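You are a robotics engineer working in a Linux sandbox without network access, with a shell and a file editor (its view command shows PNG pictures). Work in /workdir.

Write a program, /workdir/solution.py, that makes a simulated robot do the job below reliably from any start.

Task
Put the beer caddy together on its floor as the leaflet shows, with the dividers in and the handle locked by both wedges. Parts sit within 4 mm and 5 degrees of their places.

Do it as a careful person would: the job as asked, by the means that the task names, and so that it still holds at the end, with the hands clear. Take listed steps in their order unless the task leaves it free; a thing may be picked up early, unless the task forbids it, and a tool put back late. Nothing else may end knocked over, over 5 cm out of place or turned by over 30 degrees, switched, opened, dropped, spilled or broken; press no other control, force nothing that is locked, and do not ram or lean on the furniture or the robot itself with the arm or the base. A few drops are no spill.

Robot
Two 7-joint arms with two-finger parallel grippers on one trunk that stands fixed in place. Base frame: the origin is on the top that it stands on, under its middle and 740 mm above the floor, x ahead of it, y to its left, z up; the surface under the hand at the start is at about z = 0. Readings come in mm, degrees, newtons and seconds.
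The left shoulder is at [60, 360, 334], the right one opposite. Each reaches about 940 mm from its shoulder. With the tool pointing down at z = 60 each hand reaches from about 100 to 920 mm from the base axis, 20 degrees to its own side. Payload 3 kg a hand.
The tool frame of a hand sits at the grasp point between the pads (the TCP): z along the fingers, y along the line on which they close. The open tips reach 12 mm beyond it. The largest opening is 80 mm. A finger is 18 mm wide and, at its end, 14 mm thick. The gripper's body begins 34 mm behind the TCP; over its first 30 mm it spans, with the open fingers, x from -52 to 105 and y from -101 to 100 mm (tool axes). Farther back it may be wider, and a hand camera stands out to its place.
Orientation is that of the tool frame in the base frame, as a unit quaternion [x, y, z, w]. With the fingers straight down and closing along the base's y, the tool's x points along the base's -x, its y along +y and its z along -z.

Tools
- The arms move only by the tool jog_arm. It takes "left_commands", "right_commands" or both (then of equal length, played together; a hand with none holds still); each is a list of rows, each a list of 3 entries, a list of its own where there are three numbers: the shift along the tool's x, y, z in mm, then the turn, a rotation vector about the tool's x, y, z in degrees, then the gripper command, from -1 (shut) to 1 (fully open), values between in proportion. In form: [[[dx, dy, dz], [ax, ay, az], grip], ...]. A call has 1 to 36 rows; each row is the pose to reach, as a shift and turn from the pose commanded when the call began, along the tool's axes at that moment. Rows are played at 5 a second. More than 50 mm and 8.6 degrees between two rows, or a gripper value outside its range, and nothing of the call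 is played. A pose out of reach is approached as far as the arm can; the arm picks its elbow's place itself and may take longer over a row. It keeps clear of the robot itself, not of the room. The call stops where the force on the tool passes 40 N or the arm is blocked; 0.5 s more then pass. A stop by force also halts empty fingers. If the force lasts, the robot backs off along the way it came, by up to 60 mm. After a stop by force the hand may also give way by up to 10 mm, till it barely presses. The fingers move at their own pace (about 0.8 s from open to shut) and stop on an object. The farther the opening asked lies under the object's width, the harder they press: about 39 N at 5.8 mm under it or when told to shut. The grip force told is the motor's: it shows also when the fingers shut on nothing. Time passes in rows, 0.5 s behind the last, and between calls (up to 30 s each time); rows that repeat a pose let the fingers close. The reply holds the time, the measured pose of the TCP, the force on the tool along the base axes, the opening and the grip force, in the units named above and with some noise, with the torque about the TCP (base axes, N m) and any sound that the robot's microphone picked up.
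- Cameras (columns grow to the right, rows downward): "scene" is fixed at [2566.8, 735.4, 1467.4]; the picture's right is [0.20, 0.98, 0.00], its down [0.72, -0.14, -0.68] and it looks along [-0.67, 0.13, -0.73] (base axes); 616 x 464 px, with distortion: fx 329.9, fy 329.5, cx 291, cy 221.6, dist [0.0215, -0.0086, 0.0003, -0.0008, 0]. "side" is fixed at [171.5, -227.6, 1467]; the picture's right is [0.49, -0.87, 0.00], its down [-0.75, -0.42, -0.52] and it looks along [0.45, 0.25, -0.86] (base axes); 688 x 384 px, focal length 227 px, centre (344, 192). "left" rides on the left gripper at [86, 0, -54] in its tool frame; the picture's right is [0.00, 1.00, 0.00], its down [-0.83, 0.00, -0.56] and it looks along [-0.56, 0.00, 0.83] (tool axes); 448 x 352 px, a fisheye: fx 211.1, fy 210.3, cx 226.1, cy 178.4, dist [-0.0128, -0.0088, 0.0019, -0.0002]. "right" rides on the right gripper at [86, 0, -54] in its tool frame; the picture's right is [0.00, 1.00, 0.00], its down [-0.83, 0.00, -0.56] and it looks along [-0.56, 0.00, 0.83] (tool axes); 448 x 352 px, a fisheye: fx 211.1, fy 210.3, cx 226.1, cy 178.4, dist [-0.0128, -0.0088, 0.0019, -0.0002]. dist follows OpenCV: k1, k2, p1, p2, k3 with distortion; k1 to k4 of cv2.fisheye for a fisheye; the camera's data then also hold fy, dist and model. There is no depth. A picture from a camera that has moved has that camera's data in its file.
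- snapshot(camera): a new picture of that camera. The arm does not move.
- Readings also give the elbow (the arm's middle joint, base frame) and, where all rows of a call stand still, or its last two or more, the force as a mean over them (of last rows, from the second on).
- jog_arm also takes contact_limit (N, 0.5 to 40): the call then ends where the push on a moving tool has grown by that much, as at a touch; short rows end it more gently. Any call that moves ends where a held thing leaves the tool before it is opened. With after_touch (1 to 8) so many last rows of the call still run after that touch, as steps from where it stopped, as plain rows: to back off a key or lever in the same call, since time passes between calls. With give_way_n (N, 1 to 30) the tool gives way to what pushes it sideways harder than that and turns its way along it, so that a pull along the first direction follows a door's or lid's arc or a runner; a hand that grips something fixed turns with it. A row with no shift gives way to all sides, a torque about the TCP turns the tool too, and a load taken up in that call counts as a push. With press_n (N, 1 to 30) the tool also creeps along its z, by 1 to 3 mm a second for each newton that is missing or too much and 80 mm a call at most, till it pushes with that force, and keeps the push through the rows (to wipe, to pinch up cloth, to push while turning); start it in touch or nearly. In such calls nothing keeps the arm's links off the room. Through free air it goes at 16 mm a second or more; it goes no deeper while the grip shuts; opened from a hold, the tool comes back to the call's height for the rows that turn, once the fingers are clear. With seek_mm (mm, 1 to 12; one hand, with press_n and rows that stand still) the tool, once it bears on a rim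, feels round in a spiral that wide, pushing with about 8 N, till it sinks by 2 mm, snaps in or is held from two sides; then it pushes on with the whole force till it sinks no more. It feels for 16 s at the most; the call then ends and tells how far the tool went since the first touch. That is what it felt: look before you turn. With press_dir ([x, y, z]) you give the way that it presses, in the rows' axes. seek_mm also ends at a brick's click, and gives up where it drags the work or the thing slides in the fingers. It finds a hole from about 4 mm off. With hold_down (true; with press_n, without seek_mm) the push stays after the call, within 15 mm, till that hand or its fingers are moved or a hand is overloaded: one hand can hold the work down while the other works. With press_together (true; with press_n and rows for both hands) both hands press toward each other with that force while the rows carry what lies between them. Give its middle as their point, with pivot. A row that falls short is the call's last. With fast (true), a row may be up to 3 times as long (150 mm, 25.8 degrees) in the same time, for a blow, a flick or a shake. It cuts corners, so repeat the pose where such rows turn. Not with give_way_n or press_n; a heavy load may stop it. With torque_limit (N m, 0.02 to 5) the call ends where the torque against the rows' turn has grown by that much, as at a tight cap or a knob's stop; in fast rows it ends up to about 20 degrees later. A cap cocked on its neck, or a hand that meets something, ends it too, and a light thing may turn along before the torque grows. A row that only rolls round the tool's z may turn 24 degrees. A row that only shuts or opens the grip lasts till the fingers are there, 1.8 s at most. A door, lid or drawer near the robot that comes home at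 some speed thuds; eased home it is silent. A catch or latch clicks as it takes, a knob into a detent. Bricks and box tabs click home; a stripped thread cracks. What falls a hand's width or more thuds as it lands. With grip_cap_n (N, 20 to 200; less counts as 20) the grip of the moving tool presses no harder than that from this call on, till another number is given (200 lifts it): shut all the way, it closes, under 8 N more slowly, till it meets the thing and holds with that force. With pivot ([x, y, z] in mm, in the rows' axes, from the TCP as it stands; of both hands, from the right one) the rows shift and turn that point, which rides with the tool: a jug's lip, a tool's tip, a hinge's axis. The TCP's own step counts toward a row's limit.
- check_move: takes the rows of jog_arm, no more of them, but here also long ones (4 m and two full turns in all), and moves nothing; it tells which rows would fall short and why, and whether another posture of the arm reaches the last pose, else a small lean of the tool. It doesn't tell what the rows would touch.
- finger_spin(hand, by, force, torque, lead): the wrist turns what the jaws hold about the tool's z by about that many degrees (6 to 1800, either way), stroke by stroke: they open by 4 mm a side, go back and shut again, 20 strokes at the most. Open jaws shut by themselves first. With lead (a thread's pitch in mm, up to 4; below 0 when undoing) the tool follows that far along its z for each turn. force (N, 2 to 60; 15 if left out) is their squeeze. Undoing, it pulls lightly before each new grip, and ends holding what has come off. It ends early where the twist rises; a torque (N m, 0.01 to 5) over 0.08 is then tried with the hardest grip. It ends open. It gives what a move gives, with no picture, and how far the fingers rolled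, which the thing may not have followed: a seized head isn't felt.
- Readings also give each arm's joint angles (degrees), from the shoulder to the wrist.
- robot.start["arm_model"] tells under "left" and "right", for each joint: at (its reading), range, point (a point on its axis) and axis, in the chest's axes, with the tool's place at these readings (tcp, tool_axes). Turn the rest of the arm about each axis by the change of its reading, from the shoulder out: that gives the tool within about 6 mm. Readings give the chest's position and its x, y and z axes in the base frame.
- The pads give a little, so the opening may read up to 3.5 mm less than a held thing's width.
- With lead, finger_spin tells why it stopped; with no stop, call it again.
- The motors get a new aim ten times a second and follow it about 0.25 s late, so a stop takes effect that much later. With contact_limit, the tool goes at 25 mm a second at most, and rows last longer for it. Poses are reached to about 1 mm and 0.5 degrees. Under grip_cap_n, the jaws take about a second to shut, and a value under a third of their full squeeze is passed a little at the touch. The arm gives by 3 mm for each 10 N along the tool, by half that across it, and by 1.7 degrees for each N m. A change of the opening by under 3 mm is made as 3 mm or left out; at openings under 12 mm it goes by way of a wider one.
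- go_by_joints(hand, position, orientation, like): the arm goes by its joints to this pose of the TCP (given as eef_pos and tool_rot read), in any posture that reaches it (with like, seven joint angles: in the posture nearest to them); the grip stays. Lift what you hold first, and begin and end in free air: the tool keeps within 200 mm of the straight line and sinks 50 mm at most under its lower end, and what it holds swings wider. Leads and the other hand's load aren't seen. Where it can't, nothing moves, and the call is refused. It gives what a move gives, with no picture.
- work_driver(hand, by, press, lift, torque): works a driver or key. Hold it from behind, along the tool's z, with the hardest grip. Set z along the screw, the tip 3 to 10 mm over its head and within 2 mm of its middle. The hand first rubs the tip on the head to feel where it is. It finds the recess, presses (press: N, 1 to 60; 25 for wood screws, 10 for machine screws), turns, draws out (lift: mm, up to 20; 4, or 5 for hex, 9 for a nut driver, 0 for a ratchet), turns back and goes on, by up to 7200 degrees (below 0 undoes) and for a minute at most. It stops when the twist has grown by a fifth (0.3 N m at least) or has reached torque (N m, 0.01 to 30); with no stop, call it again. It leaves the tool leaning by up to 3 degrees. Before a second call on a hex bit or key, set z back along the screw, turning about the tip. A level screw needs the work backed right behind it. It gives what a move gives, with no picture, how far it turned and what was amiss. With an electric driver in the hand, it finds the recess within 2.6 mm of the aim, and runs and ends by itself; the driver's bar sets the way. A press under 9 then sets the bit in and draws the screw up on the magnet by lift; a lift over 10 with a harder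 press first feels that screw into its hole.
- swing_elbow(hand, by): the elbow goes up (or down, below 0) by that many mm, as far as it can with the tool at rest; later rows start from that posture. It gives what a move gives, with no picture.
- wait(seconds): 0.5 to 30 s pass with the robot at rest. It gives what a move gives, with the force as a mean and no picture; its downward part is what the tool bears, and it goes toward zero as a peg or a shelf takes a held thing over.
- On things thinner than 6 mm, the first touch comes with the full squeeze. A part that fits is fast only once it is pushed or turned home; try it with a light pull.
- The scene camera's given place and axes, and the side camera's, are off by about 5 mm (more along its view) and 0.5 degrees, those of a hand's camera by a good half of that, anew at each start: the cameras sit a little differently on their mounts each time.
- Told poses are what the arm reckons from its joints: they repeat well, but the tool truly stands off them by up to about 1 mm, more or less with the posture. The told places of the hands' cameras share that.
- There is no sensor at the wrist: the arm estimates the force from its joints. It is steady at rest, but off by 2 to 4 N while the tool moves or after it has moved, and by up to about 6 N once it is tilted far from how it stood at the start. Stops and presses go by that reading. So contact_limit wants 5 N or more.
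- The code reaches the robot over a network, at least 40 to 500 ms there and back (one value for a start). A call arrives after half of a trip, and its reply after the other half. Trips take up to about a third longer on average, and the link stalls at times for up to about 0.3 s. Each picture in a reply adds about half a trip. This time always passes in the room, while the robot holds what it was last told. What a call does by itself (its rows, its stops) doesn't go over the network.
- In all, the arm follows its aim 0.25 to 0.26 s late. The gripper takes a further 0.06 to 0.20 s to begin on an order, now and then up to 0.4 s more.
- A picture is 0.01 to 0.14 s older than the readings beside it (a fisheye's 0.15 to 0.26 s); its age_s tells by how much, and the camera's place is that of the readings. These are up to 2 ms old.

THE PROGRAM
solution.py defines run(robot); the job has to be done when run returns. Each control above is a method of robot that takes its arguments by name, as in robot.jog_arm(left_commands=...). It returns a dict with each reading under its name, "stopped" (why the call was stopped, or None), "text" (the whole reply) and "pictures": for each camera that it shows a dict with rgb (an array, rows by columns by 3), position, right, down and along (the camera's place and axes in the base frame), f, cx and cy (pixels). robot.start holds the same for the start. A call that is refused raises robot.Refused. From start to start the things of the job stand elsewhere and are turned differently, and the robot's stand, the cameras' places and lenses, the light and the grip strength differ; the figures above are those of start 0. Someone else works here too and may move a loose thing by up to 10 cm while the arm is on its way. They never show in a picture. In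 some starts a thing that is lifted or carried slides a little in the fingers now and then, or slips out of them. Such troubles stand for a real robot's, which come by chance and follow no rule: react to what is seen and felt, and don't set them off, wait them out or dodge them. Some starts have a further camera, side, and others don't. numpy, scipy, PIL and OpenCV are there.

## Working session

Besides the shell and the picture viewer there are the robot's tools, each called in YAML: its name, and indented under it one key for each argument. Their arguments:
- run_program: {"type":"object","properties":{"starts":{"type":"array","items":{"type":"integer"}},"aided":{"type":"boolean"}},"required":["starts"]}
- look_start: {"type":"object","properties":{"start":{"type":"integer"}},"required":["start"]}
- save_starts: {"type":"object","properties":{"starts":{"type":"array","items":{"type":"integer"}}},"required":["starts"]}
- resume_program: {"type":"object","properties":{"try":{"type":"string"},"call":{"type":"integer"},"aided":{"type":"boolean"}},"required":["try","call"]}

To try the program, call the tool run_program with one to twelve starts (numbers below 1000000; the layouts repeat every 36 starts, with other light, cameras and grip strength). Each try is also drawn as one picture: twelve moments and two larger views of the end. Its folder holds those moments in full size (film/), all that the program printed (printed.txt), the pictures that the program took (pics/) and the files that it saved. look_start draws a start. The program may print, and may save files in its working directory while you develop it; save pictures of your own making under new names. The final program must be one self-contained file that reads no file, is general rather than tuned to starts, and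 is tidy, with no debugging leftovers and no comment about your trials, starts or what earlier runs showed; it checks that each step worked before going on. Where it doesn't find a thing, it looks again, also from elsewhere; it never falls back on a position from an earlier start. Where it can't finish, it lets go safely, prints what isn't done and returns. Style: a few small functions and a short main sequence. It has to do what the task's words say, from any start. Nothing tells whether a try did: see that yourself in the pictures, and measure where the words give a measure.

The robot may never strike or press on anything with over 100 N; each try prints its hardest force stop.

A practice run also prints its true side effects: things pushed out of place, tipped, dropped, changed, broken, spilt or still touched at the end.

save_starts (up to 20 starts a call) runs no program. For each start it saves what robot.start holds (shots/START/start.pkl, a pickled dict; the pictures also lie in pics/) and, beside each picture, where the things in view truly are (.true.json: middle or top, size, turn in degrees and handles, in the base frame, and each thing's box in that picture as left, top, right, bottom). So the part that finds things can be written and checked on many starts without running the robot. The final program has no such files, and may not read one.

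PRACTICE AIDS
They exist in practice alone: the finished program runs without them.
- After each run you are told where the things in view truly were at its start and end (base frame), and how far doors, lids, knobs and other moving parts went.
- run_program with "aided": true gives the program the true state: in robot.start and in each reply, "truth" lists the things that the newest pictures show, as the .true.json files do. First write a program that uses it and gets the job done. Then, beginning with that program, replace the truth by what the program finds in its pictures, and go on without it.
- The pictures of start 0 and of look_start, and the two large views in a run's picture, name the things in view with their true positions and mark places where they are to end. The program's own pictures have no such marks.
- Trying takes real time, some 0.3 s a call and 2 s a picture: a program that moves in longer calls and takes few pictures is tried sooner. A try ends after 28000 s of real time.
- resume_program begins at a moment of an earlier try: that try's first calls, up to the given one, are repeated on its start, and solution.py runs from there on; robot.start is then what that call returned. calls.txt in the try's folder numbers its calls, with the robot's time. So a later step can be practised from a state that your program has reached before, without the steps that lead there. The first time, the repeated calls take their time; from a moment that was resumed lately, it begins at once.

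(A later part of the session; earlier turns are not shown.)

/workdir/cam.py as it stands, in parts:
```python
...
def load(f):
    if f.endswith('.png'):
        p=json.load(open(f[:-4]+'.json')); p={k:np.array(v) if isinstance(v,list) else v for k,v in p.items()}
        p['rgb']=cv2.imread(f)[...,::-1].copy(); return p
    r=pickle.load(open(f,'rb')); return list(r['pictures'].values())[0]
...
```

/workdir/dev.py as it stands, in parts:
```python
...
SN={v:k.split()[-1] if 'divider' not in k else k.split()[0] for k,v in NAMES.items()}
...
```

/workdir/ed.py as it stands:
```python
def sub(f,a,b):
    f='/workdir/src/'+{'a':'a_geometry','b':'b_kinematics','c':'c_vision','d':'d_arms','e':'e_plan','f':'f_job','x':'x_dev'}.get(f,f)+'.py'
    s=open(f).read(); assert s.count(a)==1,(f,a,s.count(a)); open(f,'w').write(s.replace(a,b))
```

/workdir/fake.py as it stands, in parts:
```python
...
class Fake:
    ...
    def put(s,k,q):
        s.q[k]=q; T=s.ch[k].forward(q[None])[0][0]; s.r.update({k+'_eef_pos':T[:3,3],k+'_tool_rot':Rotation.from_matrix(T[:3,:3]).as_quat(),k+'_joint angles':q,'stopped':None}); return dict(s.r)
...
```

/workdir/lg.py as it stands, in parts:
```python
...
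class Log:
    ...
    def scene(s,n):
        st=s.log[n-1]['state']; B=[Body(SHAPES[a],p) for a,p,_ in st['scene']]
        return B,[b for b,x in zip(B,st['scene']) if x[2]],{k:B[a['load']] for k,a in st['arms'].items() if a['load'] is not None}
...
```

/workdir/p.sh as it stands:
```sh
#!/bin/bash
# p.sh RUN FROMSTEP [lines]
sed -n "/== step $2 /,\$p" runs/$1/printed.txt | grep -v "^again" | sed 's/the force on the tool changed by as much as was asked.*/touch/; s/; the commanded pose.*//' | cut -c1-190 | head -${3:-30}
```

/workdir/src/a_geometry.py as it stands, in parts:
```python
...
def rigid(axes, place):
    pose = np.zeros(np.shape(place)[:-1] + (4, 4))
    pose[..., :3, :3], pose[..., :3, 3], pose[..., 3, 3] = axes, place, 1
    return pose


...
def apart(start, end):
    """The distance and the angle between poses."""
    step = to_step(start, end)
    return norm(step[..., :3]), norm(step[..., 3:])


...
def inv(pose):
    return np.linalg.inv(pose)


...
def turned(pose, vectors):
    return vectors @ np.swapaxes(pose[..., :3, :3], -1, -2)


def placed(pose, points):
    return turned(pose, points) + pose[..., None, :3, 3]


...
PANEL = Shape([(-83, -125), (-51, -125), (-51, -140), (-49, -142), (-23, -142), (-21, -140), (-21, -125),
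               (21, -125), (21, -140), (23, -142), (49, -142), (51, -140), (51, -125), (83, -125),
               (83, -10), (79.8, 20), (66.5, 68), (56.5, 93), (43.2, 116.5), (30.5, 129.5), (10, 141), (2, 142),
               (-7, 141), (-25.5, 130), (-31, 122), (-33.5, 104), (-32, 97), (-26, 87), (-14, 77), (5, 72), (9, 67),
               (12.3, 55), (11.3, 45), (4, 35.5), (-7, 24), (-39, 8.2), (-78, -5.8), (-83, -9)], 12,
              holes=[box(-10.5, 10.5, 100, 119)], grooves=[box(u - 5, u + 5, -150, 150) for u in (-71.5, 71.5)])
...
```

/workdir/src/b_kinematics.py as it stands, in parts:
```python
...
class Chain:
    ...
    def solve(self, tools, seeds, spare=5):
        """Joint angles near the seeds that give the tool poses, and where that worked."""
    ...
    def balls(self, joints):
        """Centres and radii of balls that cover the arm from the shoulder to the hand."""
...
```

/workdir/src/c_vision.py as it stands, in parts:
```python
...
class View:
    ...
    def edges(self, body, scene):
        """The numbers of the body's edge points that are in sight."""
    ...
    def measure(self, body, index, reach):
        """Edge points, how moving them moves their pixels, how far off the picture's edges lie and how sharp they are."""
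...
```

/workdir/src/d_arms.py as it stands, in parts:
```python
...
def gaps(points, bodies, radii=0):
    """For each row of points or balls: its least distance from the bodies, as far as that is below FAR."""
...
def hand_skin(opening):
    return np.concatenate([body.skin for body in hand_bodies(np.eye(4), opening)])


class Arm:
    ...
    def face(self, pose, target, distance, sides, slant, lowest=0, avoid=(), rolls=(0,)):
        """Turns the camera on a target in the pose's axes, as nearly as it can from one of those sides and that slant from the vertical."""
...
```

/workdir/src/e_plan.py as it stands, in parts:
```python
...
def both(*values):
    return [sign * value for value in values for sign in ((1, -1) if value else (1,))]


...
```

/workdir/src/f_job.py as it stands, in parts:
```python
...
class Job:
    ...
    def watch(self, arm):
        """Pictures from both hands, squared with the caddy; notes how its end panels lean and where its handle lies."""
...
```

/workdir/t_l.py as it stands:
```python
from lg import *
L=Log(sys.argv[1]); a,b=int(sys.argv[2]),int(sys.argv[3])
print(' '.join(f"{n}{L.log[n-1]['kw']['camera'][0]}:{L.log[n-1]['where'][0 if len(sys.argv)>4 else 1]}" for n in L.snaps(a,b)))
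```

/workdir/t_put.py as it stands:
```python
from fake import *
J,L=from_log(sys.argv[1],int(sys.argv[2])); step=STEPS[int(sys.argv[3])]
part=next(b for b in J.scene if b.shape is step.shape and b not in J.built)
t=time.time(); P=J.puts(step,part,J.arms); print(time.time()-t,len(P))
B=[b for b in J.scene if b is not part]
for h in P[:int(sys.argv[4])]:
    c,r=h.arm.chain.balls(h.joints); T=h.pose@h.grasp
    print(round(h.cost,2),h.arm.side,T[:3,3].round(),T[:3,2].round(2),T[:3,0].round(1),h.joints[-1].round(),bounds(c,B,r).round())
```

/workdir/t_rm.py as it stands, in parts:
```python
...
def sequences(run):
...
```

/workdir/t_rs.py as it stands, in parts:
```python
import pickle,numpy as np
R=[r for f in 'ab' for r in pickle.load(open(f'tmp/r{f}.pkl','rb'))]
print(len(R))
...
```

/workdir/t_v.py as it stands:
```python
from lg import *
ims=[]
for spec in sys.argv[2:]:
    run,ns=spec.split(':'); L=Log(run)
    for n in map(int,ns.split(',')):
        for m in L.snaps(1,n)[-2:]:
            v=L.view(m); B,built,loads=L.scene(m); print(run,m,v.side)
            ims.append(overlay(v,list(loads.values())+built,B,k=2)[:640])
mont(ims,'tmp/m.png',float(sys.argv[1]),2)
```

```bash
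cd /workdir && python - <<'EOF'
from ed import sub
sub('b','(0, 80, 53), (45, 70, 52)','(0, 80, 57), (45, 70, 54)')
sub('e','for x in both(0, 18, 52, 85) for z in (38, 43)], both(0, 8, 16, 25)),','for x in both(0, 9, 18, 52, 85) for z in (38, 43)], both(0, 4, 8, 12, 16, 25)),')
sub('f','''            if apart(put.grasp, inv(arm.grip))[1] > 12 or gaps(placed(tools, hand_skin(round(arm.width))), self.built).min() < -2:
                break''','''            if apart(put.grasp, inv(arm.grip))[1] > 12 or arm.collides(tools, self.built):
                break''')
sub('d','''    def route(self, goal''','''    def collides(self, tools, bodies):
        """Whether the hand or the arm would touch the bodies at any of these poses close by."""
        centres, radii = self.chain.balls(self.chain.solve(tools, self.joints)[0])
        return min(*gaps(placed(tools, hand_skin(round(self.width))), bodies), *gaps(centres, bodies, radii)) < -2

    def route(self, goal''')
EOF
python t_put.py 019_start16 490 8 16; python t_put.py 019_start54 700 8 8; ./p.sh 019_start54 0 36 | grep -v '^\['
```

```text
1.695418119430542 17
3.34 right [ 570. -164.  103.] [-0.14  0.   -0.99] [-1.   0.   0.1] [ 21.  24.  -1. 122.   5.  42.  17.] [35. 11.  8.]
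3.5 right [ 579. -164.  103.] [-0.14  0.   -0.99] [-1.   0.   0.1] [ 25.  25.  -5. 121.   7.  43.  15.] [35.  7. 15.]
3.75 right [ 561. -164.  103.] [-0.21  0.   -0.98] [-1.   0.   0.2] [ 21.  24.  -0. 121.   6.  47.  16.] [35.  8. 16.]
3.9 right [ 570. -164.  103.] [-0.21  0.   -0.98] [-1.   0.   0.2] [ 14.  25.   6. 119.   2.  47.  18.] [35. 12. 12.]
4.0 left [ 561. -164.  103.] [-0.21  0.   -0.98] [-1.   0.   0.2] [ 17.  63.  45.  69. -33.  71.  58.] [35.  8.  8.]
4.27 right [ 579. -164.  103.] [-0.07  0.   -1.  ] [-1.   0.   0.1] [ 53.  28. -32. 122.  25.  40.   3.] [35. 15.  5.]
4.97 right [ 561. -164.  103.] [-0.28  0.   -0.96] [-1.   0.   0.3] [ 14.  26.   6. 118.   3.  52.  18.] [35. 20.  6.]
5.0 left [ 509. -164.  103.] [-0.21  0.   -0.98] [ 1.  -0.  -0.2] [  10.   61.   52.   82.  -39.   67. -113.] [35. 16.  7.]
5.34 right [ 552. -164.  103.] [-0.28  0.   -0.96] [-1.   0.   0.3] [ 20.  25.   0. 120.   7.  51.  15.] [35.  3. 13.]
5.35 left [ 552. -164.  103.] [-0.28  0.   -0.96] [-1.   0.   0.3] [43. 54.  2. 68. 10. 70. 40.] [35.  3.  4.]
5.8 left [ 509. -164.  103.] [-0.14  0.   -0.99] [ 1.  -0.  -0.1] [  10.   59.   51.   85.  -41.   63. -111.] [35. 14.  7.]
5.97 right [ 579. -164.  103.] [-0.21  0.   -0.98] [-1.   0.   0.2] [ 14.  26.   6. 117.   2.  48.  18.] [35. 15.  3.]
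6.09 left [ 509. -164.  103.] [-0.28  0.   -0.96] [ 1.  -0.  -0.3] [  14.   59.   46.   79.  -29.   68. -119.] [35. 15.  5.]
6.43 right [ 579. -164.   98.] [-0.07  0.   -1.  ] [-1.   0.   0.1] [ 53.  29. -32. 122.  26.  40.   3.] [35. 15.  2.]
6.75 right [ 579. -164.  103.] [-0.14  0.   -0.99] [-1.   0.   0.1] [ 21.  25.  -1. 120.   5.  43.  17.] [35.  2. 14.]
6.99 left [ 579. -164.  103.] [-0.14  0.   -0.99] [-1.   0.   0.1] [ 17.  63.  44.  68. -35.  69.  59.] [35.  2.  5.]
1.4549612998962402 0
== step 0 end panel call 72 clock 138.7 cpu 40
width 11.8 force [-0.5  1.2 -0.6]
stop [ 0.0  0.0 20.0] nudge [0.0 0.0 0.0] True [ 1.0  0.4 -2.0] lag 1.6 sway [] off [ 0.2 -0.6  1.3 -0.2  0.1 -0.0]
stop [0.0 0.0 9.0] nudge [0.0 0.0 0.0] True [-0.5  0.3 -3.9] lag -0.6 sway [] off [ 0.2  0.3 -0.7 -0.1  0.0  0.0]
stop [ 0.0  0.0 -0.5] nudge [0.0 0.0 0.0] True [-0.3  2.5  4.0] lag 4.1 sway [] off [-0.8 -0.0  3.7 -0.1 -0.2 -0.0]
  #104 stopped in row 5 (right hand): touch
stop [ 0.0  0.0 -0.5] nudge [0.0 0.0 0.0] False [-0.4  0.3 -1.7] lag 4.1 sway [] off [ 0.9 -0.0  3.5  0.0  0.4  0.1]
  #110 stopped in row 5 (right hand): touch
stop [ 0.0  0.0 -0.5] nudge [0.0 0.5 0.0] False [0.5 1.4 0.2] lag 4.8 sway [] off [ 0.1  0.2  4.8 -0.1 -0.0  0.0]
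  #116 stopped in row 5 (right hand): touch
stop [ 0.0  0.0 -0.5] nudge [ 0.0 -0.5  0.0] False [ 0.0  0.7 -2.2] lag 5.1 sway [] off [-0.0  0.1  5.0 -0.1 -0.1  0.1]
stop [ 0.0  0.0 -0.5] nudge [0.5 0.0 0.0] True [-0.8  2.3  2.2] lag 4.8 sway [] off [ 0.7 -0.2  4.6  0.1  0.1  0.0]
  #128 stopped in row 5 (right hand): touch
stop [ 0.0  0.0 -0.5] nudge [-0.5  0.0 -0.0] False [-0.8  1.5 -3.4] lag 5.5 sway [] off [-0.4 -0.0  5.3 -0.0 -0.2  0.0]
  #134 stopped in row 5 (right hand): touch
stop [ 0.0  0.0 -0.5] nudge [0.0 1.0 0.0] False [ 0.7  1.3 -2.4] lag 5.1 sway [] off [-0.1  0.4  5.0 -0.1 -0.1  0.0]
  #140 stopped in row 5 (right hand): touch
stop [ 0.0  0.0 -0.5] nudge [ 0.0 -1.0  0.0] False [ 0.7  0.9 -2.8] lag 5.7 sway [] off [-1.1 -0.3  5.0 -0.0 -0.5 -0.0]
stop [ 0.0  0.0 -0.5] nudge [1.0 0.0 0.0] True [-2.6 -1.3  3.6] lag 4.8 sway [] off [ 0.5 -0.3  4.5 -0.1  0.2  0.0]
stop [ 0.0  0.0 -0.5] nudge [-1.0  0.0 -0.0] True [-1.7  2.0  3.9] lag 5.1 sway [] off [-0.6 -0.2  4.6 -0.0 -0.3  0.1]
TROUBLE the part does not go in
```

```bash
cd /workdir && ./p.sh 019_start54 0 130 | grep -v '^\[' | sed -n '24,200p' | grep -v "touch" | cut -c1-150 | sed '/== step 1/q' | tail -22; python lg.py 019_start54 92 106 | grep -v snap | cut -c1-170;  python lg.py 019_start54 228 262 | grep -v 'snap\|settle' | cut -c1-170; python t_v.py 0.8 019_start54:102,262
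```

```text
stop [ 0.0  0.0 -0.5] nudge [0.0 0.0 0.0] True [-1.6  1.3  1.8] lag 4.5 sway [] off [-0.8 -0.0  3.9 -0.1 -0.4  0.0]
stop [ 0.0  0.0 -0.5] nudge [0.0 0.0 0.0] True [ 0.1 -0.3  2.9] lag 4.6 sway [] off [ 0.4 -0.3  4.3  0.0 -0.2  0.1]
stop [ 0.0  0.0 -0.5] nudge [0.0 0.5 0.0] False [-0.4 -0.6 -2.7] lag 4.9 sway [] off [ 0.5  0.4  4.5 -0.2 -0.3  0.1]
stop [ 0.0  0.0 -0.5] nudge [ 0.0 -0.5  0.0] False [-2.1  0.8 -2.4] lag 5.2 sway [] off [ 0.3 -0.2  4.8  0.0 -0.2  0.1]
stop [ 0.0  0.0 -0.5] nudge [0.5 0.0 0.0] False [-1.7  0.2 -2.1] lag 5.2 sway [] off [ 0.3 -0.3  5.1  0.0 -0.1  0.1]
stop [ 0.0  0.0 -0.5] nudge [-0.5  0.0 -0.0] False [-0.3  1.5 -2.2] lag 5.1 sway [] off [ 0.1 -0.1  5.0 -0.1  0.1  0.1]
stop [ 0.0  0.0 -0.5] nudge [0.0 1.0 0.0] False [-0.4  0.8 -2.6] lag 4.9 sway [] off [-0.1  0.3  4.6 -0.1 -0.2  0.1]
stop [ 0.0  0.0 -0.5] nudge [ 0.0 -1.0  0.0] False [-0.5  0.2 -2.0] lag 5.3 sway [] off [-0.4 -0.6  4.9  0.1 -0.3 -0.0]
stop [ 0.0  0.0 -0.5] nudge [1.0 0.0 0.0] False [ 0.3 -0.1 -1.0] lag 5.4 sway [] off [ 0.9  0.1  5.3 -0.1 -0.1  0.1]
stop [ 0.0  0.0 -0.5] nudge [-1.0  0.0 -0.0] True [0.5 0.3 4.3] lag 5.0 sway [] off [-0.0 -0.5  4.7  0.1 -0.2  0.0]
TROUBLE the part does not go in
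in hand 0.75 [-0.1  0.3 -3.3  0.0  0.2 -0.0]
in hand 0.75 [-0.1 -0.3  0.2 -0.0 -0.0 -0.0]
stop [ 0.0  0.0 20.0] nudge [0.0 0.0 0.0] True [-0.7 -0.4 -4.3] lag 0.3 sway [] off [ 0.2  0.2  0.1  0.2 -0.1 -0.0]
in hand 0.75 [ 0.1  0.1 -0.6  0.0 -0.1  0.0]
stop [0.0 0.0 9.0] nudge [0.0 0.0 0.0] True [-0.8  0.1 -3.1] lag -0.2 sway [] off [ 0.3  0.1 -0.5  0.2 -0.2  0.0]
in hand 0.78 [-0.2  0.3 -0.4  0.0  0.1  0.0]
stop [ 0.0  0.0 -0.5] nudge [0.0 0.0 0.0] True [ 0.9  0.8 -2.2] lag 0.9 sway [] off [0.3 0.2 0.8 0.2 0.0 0.0]
placed [ 0.2  0.5  0.3 -0.3  0.2 -0.3] 0.75 []
== step 1 end panel call 267 clock 390.9 cpu 122
92 advance/move/jog r 167.7 [ 668.8 -261.5  289.5] q [  6  13   1 108  12  58 -90] F [ 1.   0.2 -2.7] w 11.8 39.1 
93 advance/move/jog r 169.4 [ 668.2 -260.9  278.3] q [  6  14   1 109  12  56 -90] F [-0.5  0.3 -3.9] w 11.8 39.4 
94 watch/look/settle r 170.4 [ 668.3 -261.   278.4] q [  6  14   1 109  12  56 -90] F [-0.5  0.8 -3.2] w 11.8 38.7 
97 advance/move/jog r 172.1 [ 668.3 -261.   278.5] q [  6  14   1 109  12  56 -90] F [-0.5  1.  -3.1] w 11.8 39.0 
98 advance/move/jog r 173.6 [ 668.8 -260.7  272.7] q [  6  14   1 109  12  56 -90] F [-0.3  2.5  4. ] w 11.8 39.5 
99 watch/look/settle r 174.7 [ 668.8 -260.7  272.7] q [  6  14   1 109  12  56 -90] F [-0.5  2.7  3.9] w 11.8 38.9 
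102 advance/move/jog r 176.3 [ 668.7 -261.2  278.5] q [  6  14   1 109  12  56 -90] F [-1.8  0.7 -4.2] w 11.8 39.3 
103 advance/move/jog r 177.0 [ 669.1 -259.1  278.5] q [  6  14   1 109  12  57 -89] F [ 0.9  0.6 -4.8] w 11.8 39.3 
104 advance/move/jog r 178.9 [ 669.2 -259.3  272.1] q [  6  15   1 109  12  56 -89] F [-0.4  0.3 -1.7] w 11.8 38.9 stopped in row 5 (right hand): the force
105 watch/look/settle r 179.9 [ 669.2 -259.4  272.1] q [  6  15   1 109  12  56 -90] F [-0.6  0.2 -1.7] w 11.8 39.0 
229 advance/move/jog r 348.2 [ 669.6 -257.8  277.2] q [  8  14  -1 108  12  57 -89] F [ 0.5  1.  -3.6] w 11.8 39.3 
230 advance/move/jog r 349.0 [ 669.2 -260.   277.3] q [  8  14  -1 109  12  56 -89] F [ 0.3  1.5 -3. ] w 11.8 38.6 
231 advance/move/jog r 350.5 [ 669.9 -259.6  272.4] q [  8  15  -1 108  12  56 -89] F [0.5 0.3 4.3] w 11.8 39.0 
235 advance/move/jog r 357.8 [ 669.9 -259.8  276.9] q [  8  14  -1 108  12  57 -89] F [-0.8  1.3 -3.4] w 11.8 39.4 
236 insert/move/jog r 360.6 [ 669.5 -258.7  323.1] q [  8  12  -1 105  11  62 -88] F [-0.6  0.4 -3.1] w 11.8 39.6 
237 fingers/move/jog l 361.3 [ 608.8 -154.5  216. ] q [ 51  36 -11  88  18  43 -34] F [-1.6 -0.5  1.8] w 80.0 0.0 
238 swing/swing/go_by_joints l 363.9 [617.5  17.7 682.6] q [ 38  -2  -7  87   9  51 -34] F [ 0.2 -0.6  2. ] w 80.0 0.0 
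239 swing/swing/go_by_joints l 365.8 [337.1 258.7 989.7] q [ 20 -40   0  85   0  60 -34] F [ 1.2 -2.2  2.2] w 80.0 0.0 
240 fingers/move/jog l 367.3 [337.9 258.6 990.7] q [ 20 -40   0  85   0  60 -34] F [ 0.9 -1.8  1.5] w 80.0 0.2 
241 go/swing/go_by_joints r 368.1 [ 669.5 -258.9  322.6] q [  8  12  -1 105  11  63 -88] F [ 1.6  0.5 -3.9] w 11.8 39.0 
242 swing/swing/go_by_joints l 370.4 [617.5   3.9 658.3] q [ 29  -5   4  99  -6  34 -12] F [ 0.9 -0.7  1.7] w 80.0 0.1 
243 swing/swing/go_by_joints l 372.2 [ 547.3 -153.   177.7] q [ 44  30   2 113 -10   7  10] F [ 0.8 -0.1  2.6] w 80.0 0.1 
247 advance/move/jog r 374.6 [ 669.2 -259.3  326.5] q [  8  12  -1 105  11  63 -88] F [ 2.2  1.6 -4.6] w 11.8 38.8 
248 advance/move/jog r 377.4 [ 669.3 -259.3  291. ] q [  8  14  -1 107  11  59 -89] F [-0.7 -0.4 -4.3] w 11.8 38.9 
252 advance/move/jog r 379.5 [ 669.4 -259.3  291.4] q [  8  14  -1 107  11  59 -89] F [-0.8 -0.5 -4.3] w 11.8 38.8 
253 advance/move/jog r 381.3 [ 669.7 -259.2  280.1] q [  8  14  -1 108  11  57 -89] F [-0.8  0.1 -3.1] w 11.8 39.1 
257 advance/move/jog r 383.4 [ 669.6 -259.3  280.3] q [  8  14  -1 108  11  57 -89] F [-0.9  0.1 -3.2] w 11.8 38.9 
258 advance/move/jog r 384.9 [ 669.6 -258.8  272.6] q [  8  15  -1 109  11  56 -89] F [ 0.9  0.8 -2.2] w 11.8 39.0 
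262 fingers/move/jog r 387.6 [ 669.7 -259.   271.3] q [  8  15  -1 109  12  56 -89] F [ 1.6 -0.5 -2.5] w 49.9 0.0 
019_start54 100 right
019_start54 101 left
019_start54 260 right
019_start54 261 left
```

View /workdir/tmp/m.png

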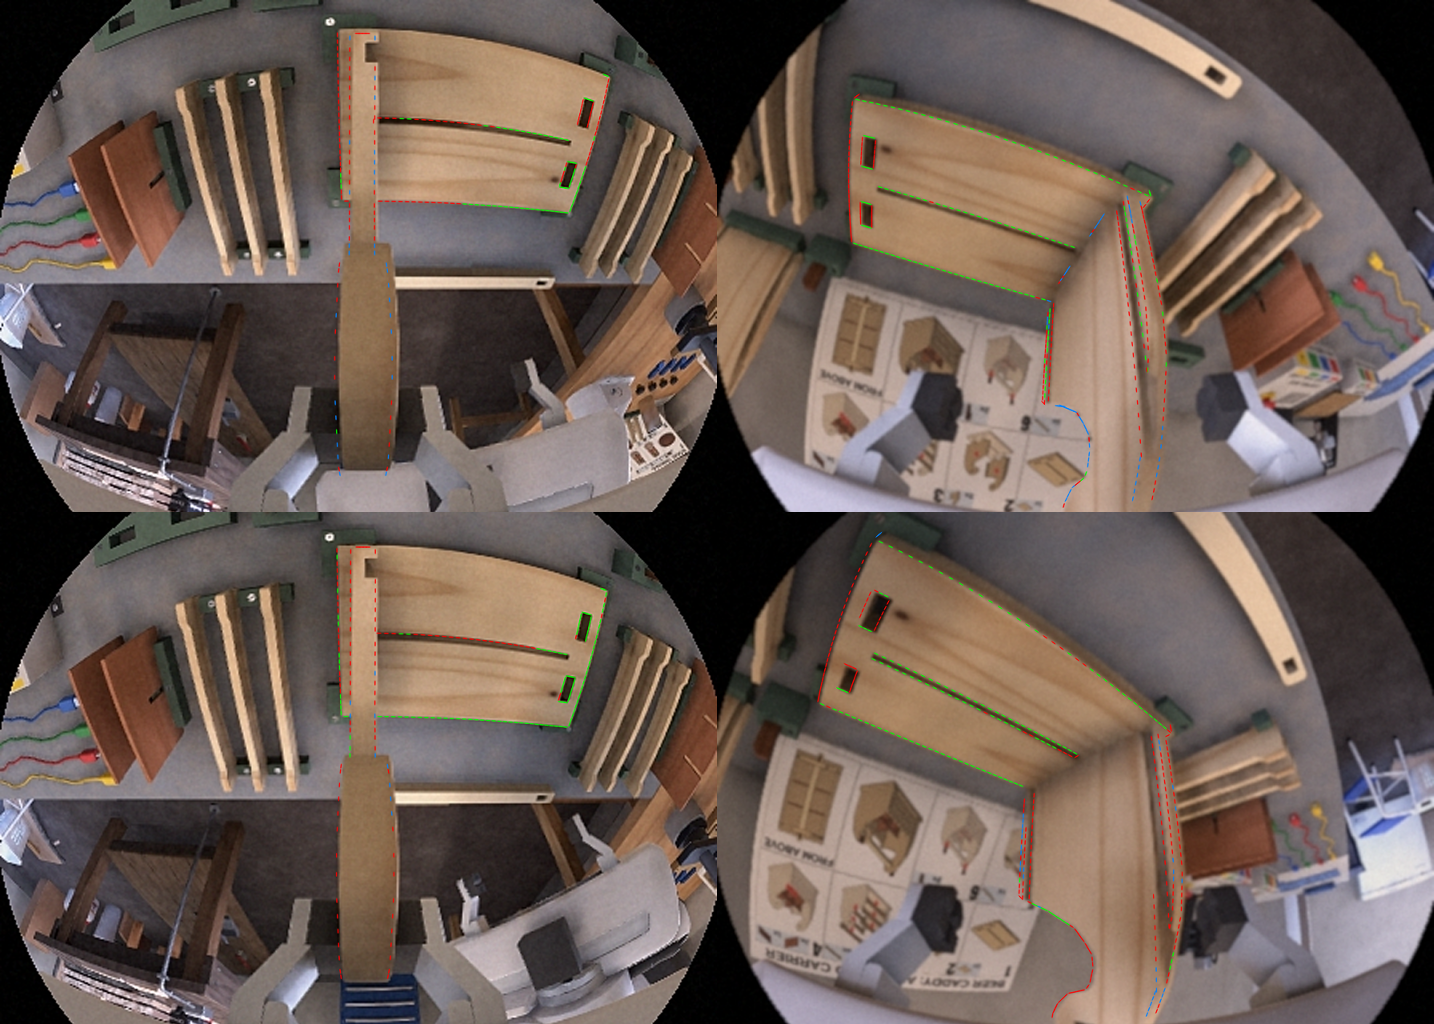

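```bash
cd /workdir && cat > t_res.py <<'EOF'
from t_rm import *
acc={}
for run in sys.argv[2:]:
    for n,J,arm,V,first,key in sequences(run):
        if not first: continue
        J.watch(arm)
        for b in J.built:
            for v in V:
                i=v.edges(b,J.scene)
                if not len(i): continue
                p,r,o,s=v.measure(b,i,1.5)
                a=(r*turned(b.pose,b.shape.side[i])).sum(1); f=(r*turned(b.pose,b.shape.face[i])).sum(1)
                k=s>.06; acc.setdefault(SN[b.shape],[]).append(np.c_[i,a,f,o][k])
pickle.dump({k:np.concatenate(v) for k,v in acc.items()},open(sys.argv[1],'wb'))
EOF
(timeout 570 python t_res.py tmp/ra.pkl 019_start16 019_start19 019_start62 & timeout 570 python t_res.py tmp/rb.pkl 019_start17 019_start54 019_start22; wait)
python - <<'EOF'
from lg import *
A=np.concatenate([pickle.load(open(f'tmp/r{f}.pkl','rb'))['panel'] for f in 'ab'])
S=PANEL; key=np.c_[S.side.round(2),(S.points*S.side).sum(1).round(0),S.face.round(2)]
u,inv_=np.unique(key,axis=0,return_inverse=True); out=[]
for k in range(len(u)):
    idx=np.flatnonzero(inv_.ravel()==k)
    if abs(u[k,5])<.9: continue
    R=A[np.isin(A[:,0],idx)&(np.abs(A[:,1])>.7*np.abs(A[:,2]))]
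    if len(R)>12: d=R[:,3]/R[:,1]; out.append((idx[0],f'{S.points[idx].mean(0).round(0)} n{u[k,[0,2]].round(1)} {np.median(d):.1f}±{np.median(np.abs(d-np.median(d))):.1f}({len(R)})'.replace('. ',' ').replace('  ',' ')))
print('\n'.join(o for _,o in sorted(out)))
EOF
```

```text
[ 83  6 -68.] n[1 0.] 0.1±0.4(1738)
[ 83 -6 -68.] n[1 0.] 0.1±0.3(1168)
[81 6 5.] n[1 0.1] 0.5±0.8(544)
[81 -6 5.] n[1 0.1] 0.0±0.5(475)
[78 6 26.] n[1 0.3] -0.6±0.7(190)
[73 -6 44.] n[1 0.3] 0.3±0.7(860)
[61 6 80.] n[0.9 0.4] 1.0±0.6(445)
[61 -6 80.] n[0.9 0.4] 0.5±0.6(540)
[ 50  6 105.] n[0.9 0.5] -0.3±0.3(320)
[ 50 -6 105.] n[0.9 0.5] -0.7±0.3(495)
[ 37  6 123.] n[0.7 0.7] 0.7±0.5(144)
[ 37 -6 123.] n[0.7 0.7] 0.3±0.3(430)
[ 20  6 135.] n[0.5 0.9] 0.1±0.3(231)
[ 20 -6 135.] n[0.5 0.9] -0.2±0.3(446)
[ 6  6 141.] n[0.1 1 ] 0.3±0.5(83)
[ 6 -6 141.] n[0.1 1 ] -0.4±0.3(171)
[ -2  6 141.] n[-0.1 1 ] 0.2±0.4(113)
[ -2 -6 141.] n[-0.1 1 ] -0.3±0.3(205)
[-16  6 135.] n[-0.5 0.9] 0.4±0.5(331)
[-16 -6 135.] n[-0.5 0.9] 0.2±0.4(470)
[-28  6 126.] n[-0.8 0.6] 0.2±0.4(158)
[-28 -6 126.] n[-0.8 0.6] 0.1±0.5(187)
[-32  6 113.] n[-1  0.1] 0.2±0.3(432)
[-32 -6 113.] n[-1  0.1] 0.1±0.5(262)
[-33  6 101.] n[-1 -0.2] 0.5±0.3(187)
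[-33 -6 101.] n[-1 -0.2] 0.4±0.4(141)
[-29  6 92.] n[-0.9 -0.5] 0.4±0.4(367)
[-29 -6 92.] n[-0.9 -0.5] 0.4±0.4(136)
[-20  6 82.] n[-0.6 -0.8] 0.3±0.4(340)
[-20 -6 82.] n[-0.6 -0.8] 0.2±0.3(110)
[-4 6 75.] n[-0.2 -1 ] 0.3±0.4(583)
[-4 -6 75.] n[-0.2 -1 ] -0.2±0.4(42)
[ 7 6 70.] n[-0.8 -0.6] 0.4±0.3(127)
[ 7 -6 70.] n[-0.8 -0.6] 0.7±0.3(14)
[11 6 61.] n[-1 -0.3] 0.2±0.2(257)
[11 -6 61.] n[-1 -0.3] -0.2±0.4(77)
[12 6 50.] n[-1  0.1] 0.0±0.3(225)
[12 -6 50.] n[-1  0.1] -0.4±0.5(90)
[ 8 6 40.] n[-0.8 0.6] 0.3±0.3(364)
[ 8 -6 40.] n[-0.8 0.6] -0.2±0.5(193)
[-1 6 30.] n[-0.7 0.7] 0.5±0.3(390)
[-1 -6 30.] n[-0.7 0.7] 0.3±0.3(370)
[-23  6 16.] n[-0.4 0.9] 0.2±0.3(571)
[-23 -6 16.] n[-0.4 0.9] 0.1±0.3(855)
[-54  6  3.] n[-0.3 0.9] 0.2±0.3(524)
[-58 -6  1.] n[-0.3 0.9] 0.1±0.3(1048)
[-80  6 -8.] n[-0.5 0.8] 0.7±0.6(69)
[-80 -6 -8.] n[-0.5 0.8] 0.1±0.4(96)
[-83  6 -67.] n[-1 0.] -0.2±0.3(1128)
[-83 -6 -67.] n[-1 0.] -0.2±0.3(1092)
[ 0  6 119.] n[ 0 -1.] 0.3±0.2(531)
[ 0 -6 119.] n[ 0 -1.] 0.8±0.3(26)
[ 11  6 110.] n[-1 0.] 0.1±0.2(354)
[ 11 -6 110.] n[-1 0.] -0.0±0.4(89)
[ 0  6 100.] n[0 1.] -0.1±0.3(367)
[ 0 -6 100.] n[0 1.] -0.3±0.4(266)
[-11  6 109.] n[1 0.] 0.3±0.3(322)
[-11 -6 109.] n[1 0.] -0.2±0.6(142)
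[-66  6 -66.] n[-1 0.] -0.1±0.4(822)
[-77  6 -66.] n[1 0.] 0.5±1.0(850)
[ 77  6 -48.] n[-1 0.] 0.5±0.8(1224)
[ 66  6 -28.] n[1 0.] 0.5±0.5(2288)
```

```bash
cd /workdir && python lg.py 019_start16 730 746 | grep -v 'snap\|settle' | cut -c1-170; python t_l.py 019_start16 736 748; python t_l.py 019_start54 745 790;  python lg.py 019_start54 755 775 | grep -v 'snap\|settle' | cut -c1-170; python t_v.py 0.7 019_start16:740,746 019_start54:768,775
```

```text
730 advance/move/jog l 1311.2 [ 583.4 -163.7  114.5] q [ 22  61  36  64 -25  70  54] F [-0.3  1.3 -0.1] w 4.5 38.1 
731 advance/move/jog l 1312.8 [ 584.7 -164.4  105.8] q [ 22  62  35  64 -25  70  54] F [ 0.3  1.8 -0.1] w 4.5 38.6 
735 advance/move/jog l 1319.1 [ 585.5 -164.5  106.8] q [ 22  62  35  63 -25  70  53] F [ 0.5  2.  -0.1] w 4.5 38.0 
736 advance/move/jog l 1320.6 [ 581.9 -164.8  102.2] q [ 22  60  34  67 -26  66  55] F [-0.1  1.3  2.1] w 4.5 38.1 
740 fingers/move/jog l 1326.6 [ 581.8 -164.5  101.8] q [ 22  60  34  68 -26  66  55] F [0.3 1.6 0.1] w 24.3 0.0 
741 let_go/move/jog l 1330.9 [578.  -94.1 358.3] q [ 13  36  41  70 -17  88  50] F [ 0.2  0.1 -2.1] w 24.3 0.1 
742 fingers/move/jog l 1332.3 [578.1 -94.1 357.2] q [ 13  36  41  70 -17  87  50] F [-1.1 -2.2 -1.7] w 80.0 0.1 
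746 fingers/move/jog l 1336.1 [578.1 -94.1 357.2] q [ 13  36  41  70 -17  87  50] F [-0.9 -2.2 -1.8] w 80.0 0.0 
738l:measure 739r:measure 744l:check 745r:check
748l:measure 749r:measure 753l:measure 754r:measure 758l:measure 759r:measure 763l:measure 764r:measure 769l:check 770r:check 779l:look_again 782l:look_again 785l:look_again 789r:look_again
755 advance/move/jog l 1375.2 [ 510.5 -265.6  119.8] q [  37   68   33   48  -23   76 -120] F [-1.4  0.2  0.4] w 4.3 39.2 
756 advance/move/jog l 1376.8 [ 511.5 -265.6  111.4] q [  37   69   33   47  -23   76 -120] F [-1.2 -1.2  0.3] w 4.3 38.8 
760 advance/move/jog l 1380.6 [ 511.5 -265.6  111.5] q [  37   69   33   47  -23   76 -120] F [-1.2 -1.2  0.3] w 4.3 38.8 
761 advance/move/jog l 1382.2 [ 508.  -265.5  103.8] q [  36   66   33   53  -25   71 -119] F [-0.1 -0.5  3.2] w 4.3 39.2 
765 fingers/move/jog l 1387.4 [ 508.  -265.4  102.3] q [  36   67   33   53  -25   71 -119] F [-0.7  0.   1. ] w 24.4 0.2 
766 let_go/move/jog l 1391.0 [ 508.3 -195.7  357.2] q [  27   41   38   61  -17   89 -121] F [-1.2  1.3 -1.1] w 24.4 0.0 
767 fingers/move/jog l 1392.3 [ 508.2 -195.7  358. ] q [  27   41   38   61  -17   89 -121] F [-1.3  1.7 -0.3] w 79.6 0.2 
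771 fingers/move/jog l 1395.7 [ 508.1 -195.7  358. ] q [  27   41   38   61  -17   89 -121] F [-1.4  1.8 -0.3] w 79.6 0.0 
772 go/swing/go_by_joints l 1398.8 [429.5 225.4 819.1] q [ 20 -40   0 105   0  60 -45] F [ 0.2 -0.8 -0.4] w 79.6 0.1 
773 fingers/move/jog l 1399.6 [429.2 225.6 819.4] q [ 20 -40   0 105   0  60 -45] F [ 0.3 -1.   0. ] w 79.6 0.0 
774 fingers/move/jog r 1401.1 [ 559.5 -409.3  330.7] q [  -7   -7   -2  127   12   62 -105] F [ 0.7  1.3 -1.7] w 80.0 0.1 
775 go/swing/go_by_joints r 1403.3 [ 429.3 -225.4  819.7] q [ 20 -40   0 105   0  60 -45] F [ 0.4  1.  -3.5] w 80.0 0.2 
019_start16 738 left
019_start16 739 right
019_start16 744 left
019_start16 745 right
019_start54 763 left
019_start54 764 right
019_start54 769 left
019_start54 770 right
```

View /workdir/tmp/m.png

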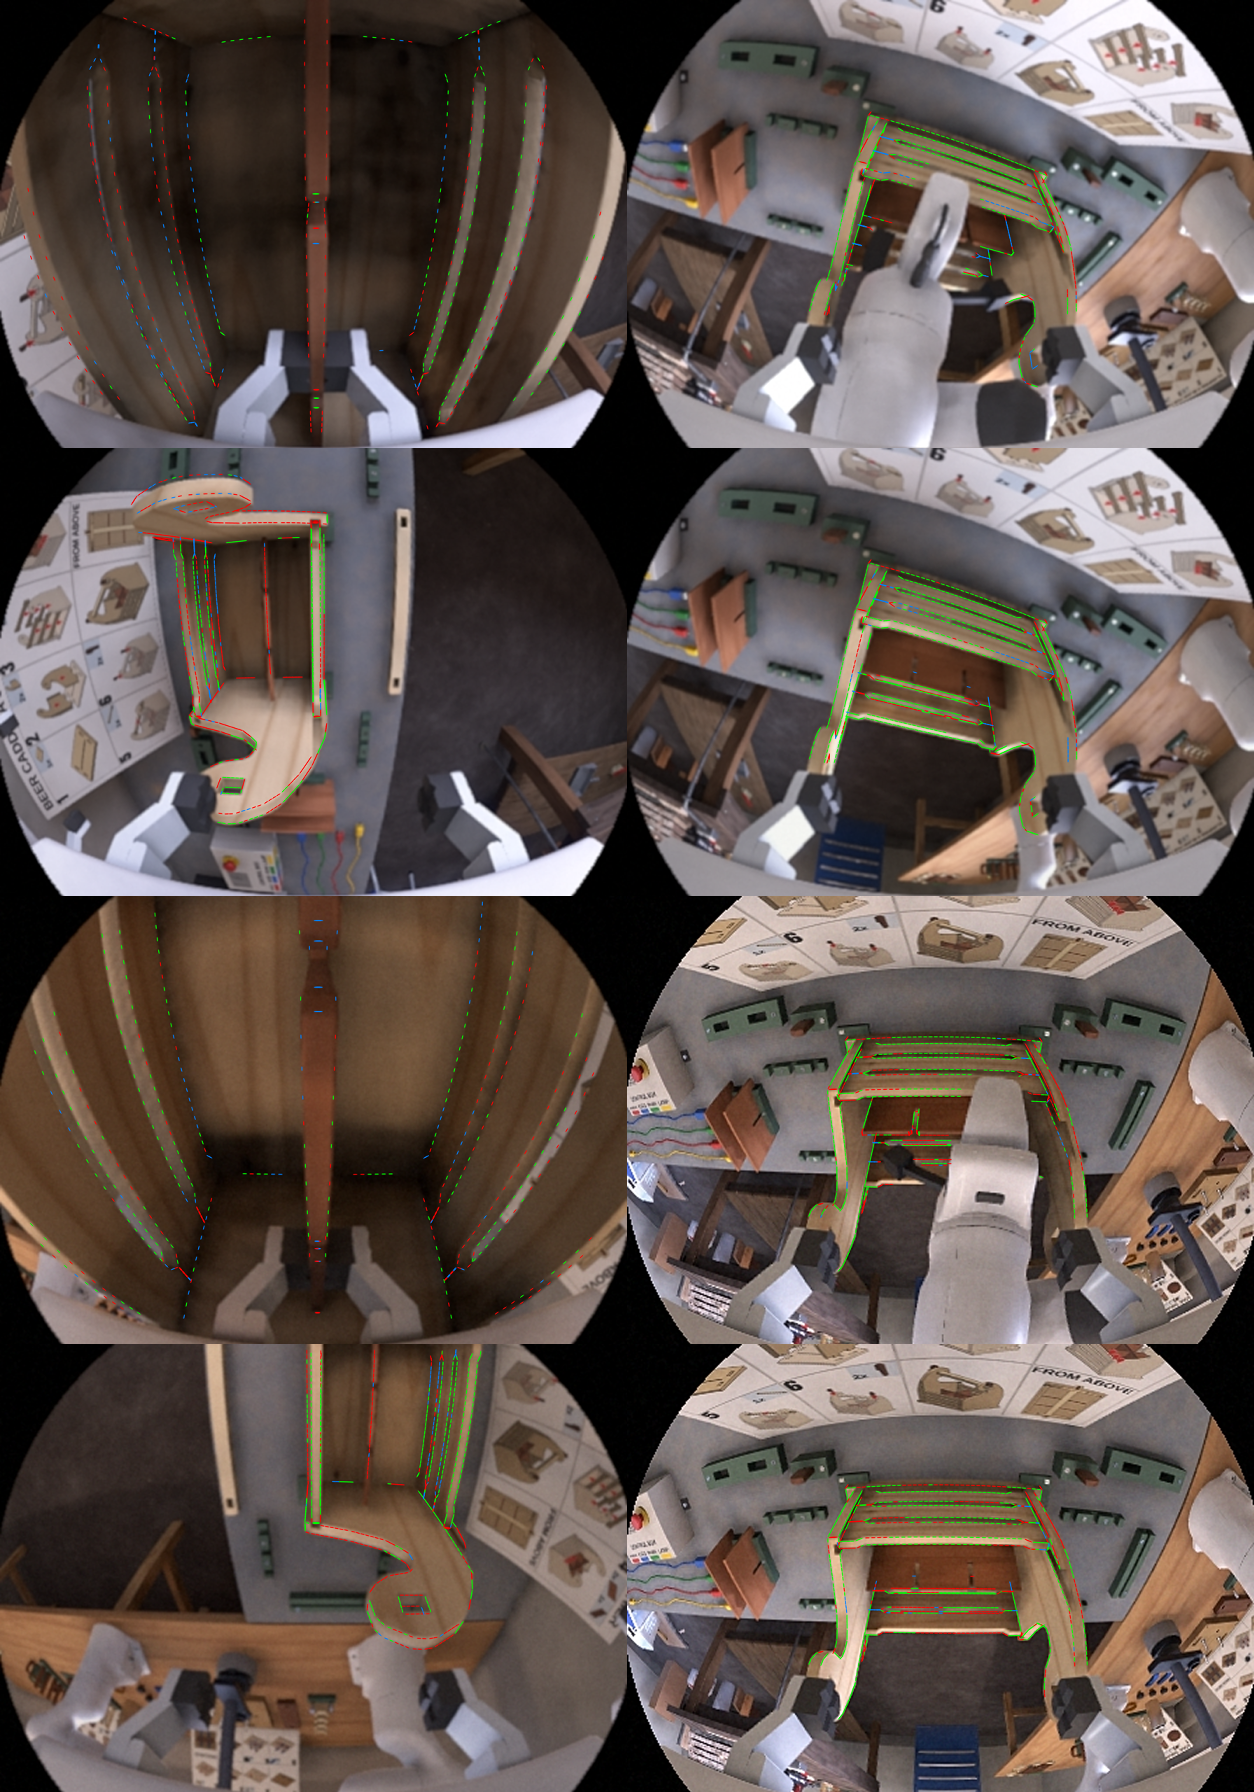

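```bash
cd /workdir && for d in runs/01[1-9]_*; do if grep -q "== step 8" $d/printed.txt 2>/dev/null; then echo -n "$d "; sed -n '/== step 8 /,/== step 9 /p' $d/printed.txt | grep -o "pick [a-z]*\|placed.*" | tr '\n' ' '; echo; fi; done; python - <<'EOF'
from lg import *
for run in ('019_start16','019_start17','019_start19','019_start54','019_start62'):
    L=Log(run); a=L.marks[8][0]
    for n in range(a,len(L.log)):
        e=L.log[n]
        if 'let_go' in e['where'] and 'insert' in e['where']:
            k='left' if 'left_commands' in e['kw'] else 'right'; B,built,loads=L.scene(n-1)
            for m in (n-4,n):
                r=L.log[m]['reply']; T=rigid(Rotation.from_quat(r[k+'_tool_rot']).as_matrix(),r[k+'_eef_pos'])
                print(run[-2:],m+1,k,(inv(built[0].pose)@T)[:3,3].round(1),'lean',np.degrees(T[2,1]).round(2),r[k+'_contact_force'],r[k+'_moment'])
            break
EOF
```

```text
runs/014_start2 pick left 
runs/014_start3 pick left pick left pick left 
runs/015_start2 pick right 
runs/015_start5 pick right placed [-0.8 -0.1  0.9 -0.3 -0.0  0.0] 0.7 [-0.6  0.6] 
runs/016_start8 pick right 
runs/016_start9 pick right placed [ 0.9 -0.1  0.5 -0.4 -0.4 -0.2] 0.54 [0.6 0.0] 
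runs/017_start10 pick left placed [-0.4 -0.2  0.2 -0.3 -0.1 -0.0] 0.8 [-0.6  0.0] 
runs/017_start11 pick left placed [ 0.8 -0.4  0.2 -0.5  0.0  0.0] 0.74 [2.2 0.0] 
runs/017_start14 pick left placed [ 0.1 -0.3  0.6 -0.6  0.0 -0.1] 0.73 [0.0 0.0] 
runs/017_start15 pick left placed [ 1.2 -0.5  0.7 -0.5 -0.1  0.1] 0.71 [0.0 0.6] 
runs/019_start16 pick left placed [ 1.5  0.3 -0.1 -0.2  0.3 -0.3] 0.12 [0.0 0.6] 
runs/019_start17 pick left placed [ 0.5 -0.1  0.2 -0.5  0.0 -0.0] 0.77 [-0.6  0.0] 
runs/019_start19 pick right placed [-0.5 -0.1  0.0  0.0  0.3 -0.1] 0.74 [7.7 0.0] 
runs/019_start54 pick left placed [ 0.8  0.9 -0.3 -0.2 -0.2 -0.3] 0.12 [-0.6 -0.6] 
runs/019_start62 pick left placed [ 1.2 -0.5  0.7 -0.6 -0.2 -0.1] 0.61 [1.7 0.6] 
16 479 left [  3.2  71.4 110.5] lean -0.14 [0.5, 1.5, 1.9] [0.04, -0.07, 0.32]
16 483 left [  2.6  71.8 109.6] lean -0.02 [1.6, 0.2, -1.0] [0.13, 0.11, 0.28]
17 475 left [  2.6  71.1 110.5] lean 0.11 [0.0, 2.7, 1.1] [-0.34, -0.02, 0.12]
17 479 left [  2.5  71.  110.4] lean 0.11 [0.2, 2.7, 1.1] [-0.32, -0.01, 0.12]
19 473 left [  2.9  71.6 111. ] lean -0.12 [0.4, -0.1, 1.6] [0.07, -0.15, -0.01]
19 477 left [  2.9  71.6 109.9] lean -0.12 [0.7, -0.9, 0.7] [0.21, -0.09, -0.06]
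54 720 left [-28.3  71.4 109.6] lean -0.15 [-2.5, -0.4, 0.0] [-0.07, -0.29, -0.01]
54 724 left [-29.3  71.6 250.9] lean -0.21 [-1.1, -1.8, -0.7] [0.06, -0.19, -0.02]
62 484 left [  3.6  71.3 109.8] lean 0.11 [-0.7, 0.7, 2.2] [-0.05, -0.25, 0.07]
62 488 left [  3.6  71.4 109.8] lean 0.11 [-0.5, 0.9, 2.0] [-0.07, -0.22, 0.09]
```

```bash
cd /workdir && grep -h "pressed" runs/01[7-9]*/printed.txt; ./p.sh 019_start19 11 70 | grep -v '^width' | sed 's/^\[[0-9., ]*\] //' | cut -c1-150
```

```text
pressed [-1.8  0.5  3.4] -0.2
pressed [0.8 1.0 3.2] 0.0
pressed [-0.6  0.8  1.3] -0.5
pressed [1.2 1.0 3.0] -0.3
== step 11 handle call 651 clock 1172.7 cpu 341
pick left [550.0  29.2   8.7] moved [-0.1 -0.3  0.0  0.0  0.0 -0.1]
in hand 0.7 [-0.7  0.3 -0.6 -0.0  0.5  0.0]
in hand 0.78 [-0.4  0.1  0.6 -0.0 -0.2 -0.0]
stop [-260.0    0.0    0.0] nudge [0.0 0.0 0.0] True [-0.2 -1.0 -0.3] lag 0.4 sway [ 3.9 -2.2] off [-0.3 -0.9  0.2 -0.0 -0.1 -0.2]
in hand 0.79 [ 1.1 -0.0 -0.1  0.0  0.2  0.0]
stop [-236.0    0.0    0.0] nudge [0.0 0.0 0.0] True [-1.4 -0.7 -1.4] lag -0.7 sway [3.9 0.0] off [ 0.8 -0.8 -0.0  0.1 -0.0 -0.1]
in hand 0.83 [-1.4 -0.3  0.1  0.0 -0.1 -0.0]
stop [-48.0   0.0   0.0] nudge [0.0 0.0 0.0] True [ 0.1 -2.1 -2.7] lag 1.9 sway [ 4.4 -2.2] off [-1.9 -0.9 -0.1  0.1 -0.1 -0.1]
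in hand 0.89 [-0.7 -0.6 -0.2  0.0 -0.1  0.0]
stop [-24.0   0.0   0.0] nudge [0.0 0.0 0.0] True [ 0.1 -2.0  0.0] lag 1.4 sway [ 8.3 -1.7] off [-1.3 -0.5  0.1  0.1 -0.1  0.0]
in hand 0.87 [ 1.4  0.1  0.0 -0.0  0.1 -0.0]
stop [0.0 0.0 0.0] nudge [0.0 0.0 0.0] True [ 2.2  0.9 -1.4] lag -1.3 sway [ 8.8 -1.7] off [ 1.3 -0.4  0.2  0.1 -0.1 -0.1]
centre 1.4 [0.6 1.7]
== step 12 wedge call 703 clock 1256.2 cpu 358
pick left [ 389.4 -283.7   36.0] moved [-0.3  1.3  0.0 -0.1 -0.0 -4.4]
in hand 0.62 [ 0.0 -0.4  0.7 -1.7  0.0  0.0]
in hand 0.6 [ 0.6 -0.7 -0.0 -0.4  0.0 -0.0]
stop [ 3.0  0.0 36.0] nudge [0.0 0.0 0.0] True [ 0.2 -0.8 -0.4] lag 0.4 sway [ 1.7 -1.1] off [-0.6 -0.4  0.3 -0.2 -0.2 -0.0]
  #725 stopped in row 6 (left hand): touch
in hand 0.6 [ 0.3  0.7 -0.1 -0.6 -0.0 -0.0]
stop [ 3.0  0.0 25.0] nudge [0.0 0.0 0.0] False [ 0.1 -1.1  0.2] lag 6.1 sway [ 0.6 -1.1] off [ 0.1  1.1  6.0 -0.7  0.0 -0.0]
  #731 stopped in row 6 (left hand): touch
in hand 0.62 [-1.4 -0.7  0.2 -0.4 -0.0  0.0]
stop [ 3.0  0.0 25.0] nudge [0.0 0.0 0.0] False [-1.0 -1.2 -0.8] lag 6.5 sway [0.6 0.6] off [-0.8  0.2  6.4 -0.3  0.2  0.0]
  #737 stopped in row 6 (left hand): touch
in hand 0.59 [ 0.4  1.1 -1.4 -0.9  0.0 -0.0]
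stop [ 3.0  0.0 25.0] nudge [0.0 0.5 0.0] False [-0.6 -2.7  0.0] lag 5.1 sway [0.0 0.6] off [-0.4  2.1  5.0 -0.7  0.3  0.0]
in hand 0.65 [-0.3  0.2  0.0 -0.2  0.0  0.0]
stop [ 3.0  0.0 25.0] nudge [ 0.0 -0.5  0.0] True [-0.3 -2.5 -0.3] lag -0.4 sway [0.0 0.6] off [-0.6 -0.4 -0.5 -0.4  0.2  0.0]
in hand 0.7 [ 0.9 -0.4 -0.3 -0.5 -0.0 -0.0]
stop [ 1.5  0.0 14.0] nudge [0.0 0.0 0.0] True [-1.4 -2.7  1.5] lag -0.4 sway [0.6 0.6] off [ 0.5 -0.8 -0.4 -0.5  0.1  0.0]
placed [ 0.0  0.3 -0.2 -0.2  0.6 -0.1] 0.46 [0.6 0.0]
  #761 stopped in row 13 (left hand): touch
pressed [-0.6  0.8  1.3] -0.5
centre 0.7 [-2.2  1.1]
== step 13 wedge call 768 clock 1356.9 cpu 388
pick right [ 729.9 -285.3   35.9] moved [-1.0 -1.5  0.1 -0.1 -0.0 -6.9]
in hand 0.7 [ 0.1  0.4 -0.1 -0.1 -0.0  0.0]
in hand 0.66 [ 0.3  0.1 -0.6 -0.5  0.0 -0.0]
stop [ 3.0  0.0 36.0] nudge [0.0 0.0 0.0] True [0.3 1.4 2.9] lag -0.5 sway [ 0.6 -0.6] off [-0.1 -0.1 -0.5 -0.7  0.2  0.2]
in hand 0.65 [-0.3 -0.1  0.2 -1.0 -0.0  0.0]
stop [ 3.0  0.0 25.0] nudge [0.0 0.0 0.0] True [0.5 1.4 1.4] lag 0.1 sway [ 0.0 -0.6] off [-0.3 -0.3 -0.0 -1.3  0.2  0.1]
in hand 0.7 [ 0.0 -0.4 -0.4 -0.6  0.0 -0.0]
stop [ 1.5  0.0 14.0] nudge [0.0 0.0 0.0] True [ 1.4 -1.1  3.6] lag -0.3 sway [0.6 0.0] off [-0.4 -0.8 -0.4 -0.7 -0.0  0.1]
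placed [ 0.6  0.0  0.9 -0.6 -1.7  0.1] 0.48 [-0.6 -0.6]
  #807 stopped in row 13 (right hand): touch
pressed [1.2 1.0 3.0] -0.3
centre 1.4 [-1.7  0.6]
cpu 404 
------------------------------------------------------------------------------------------------------------------------------------------------------
```

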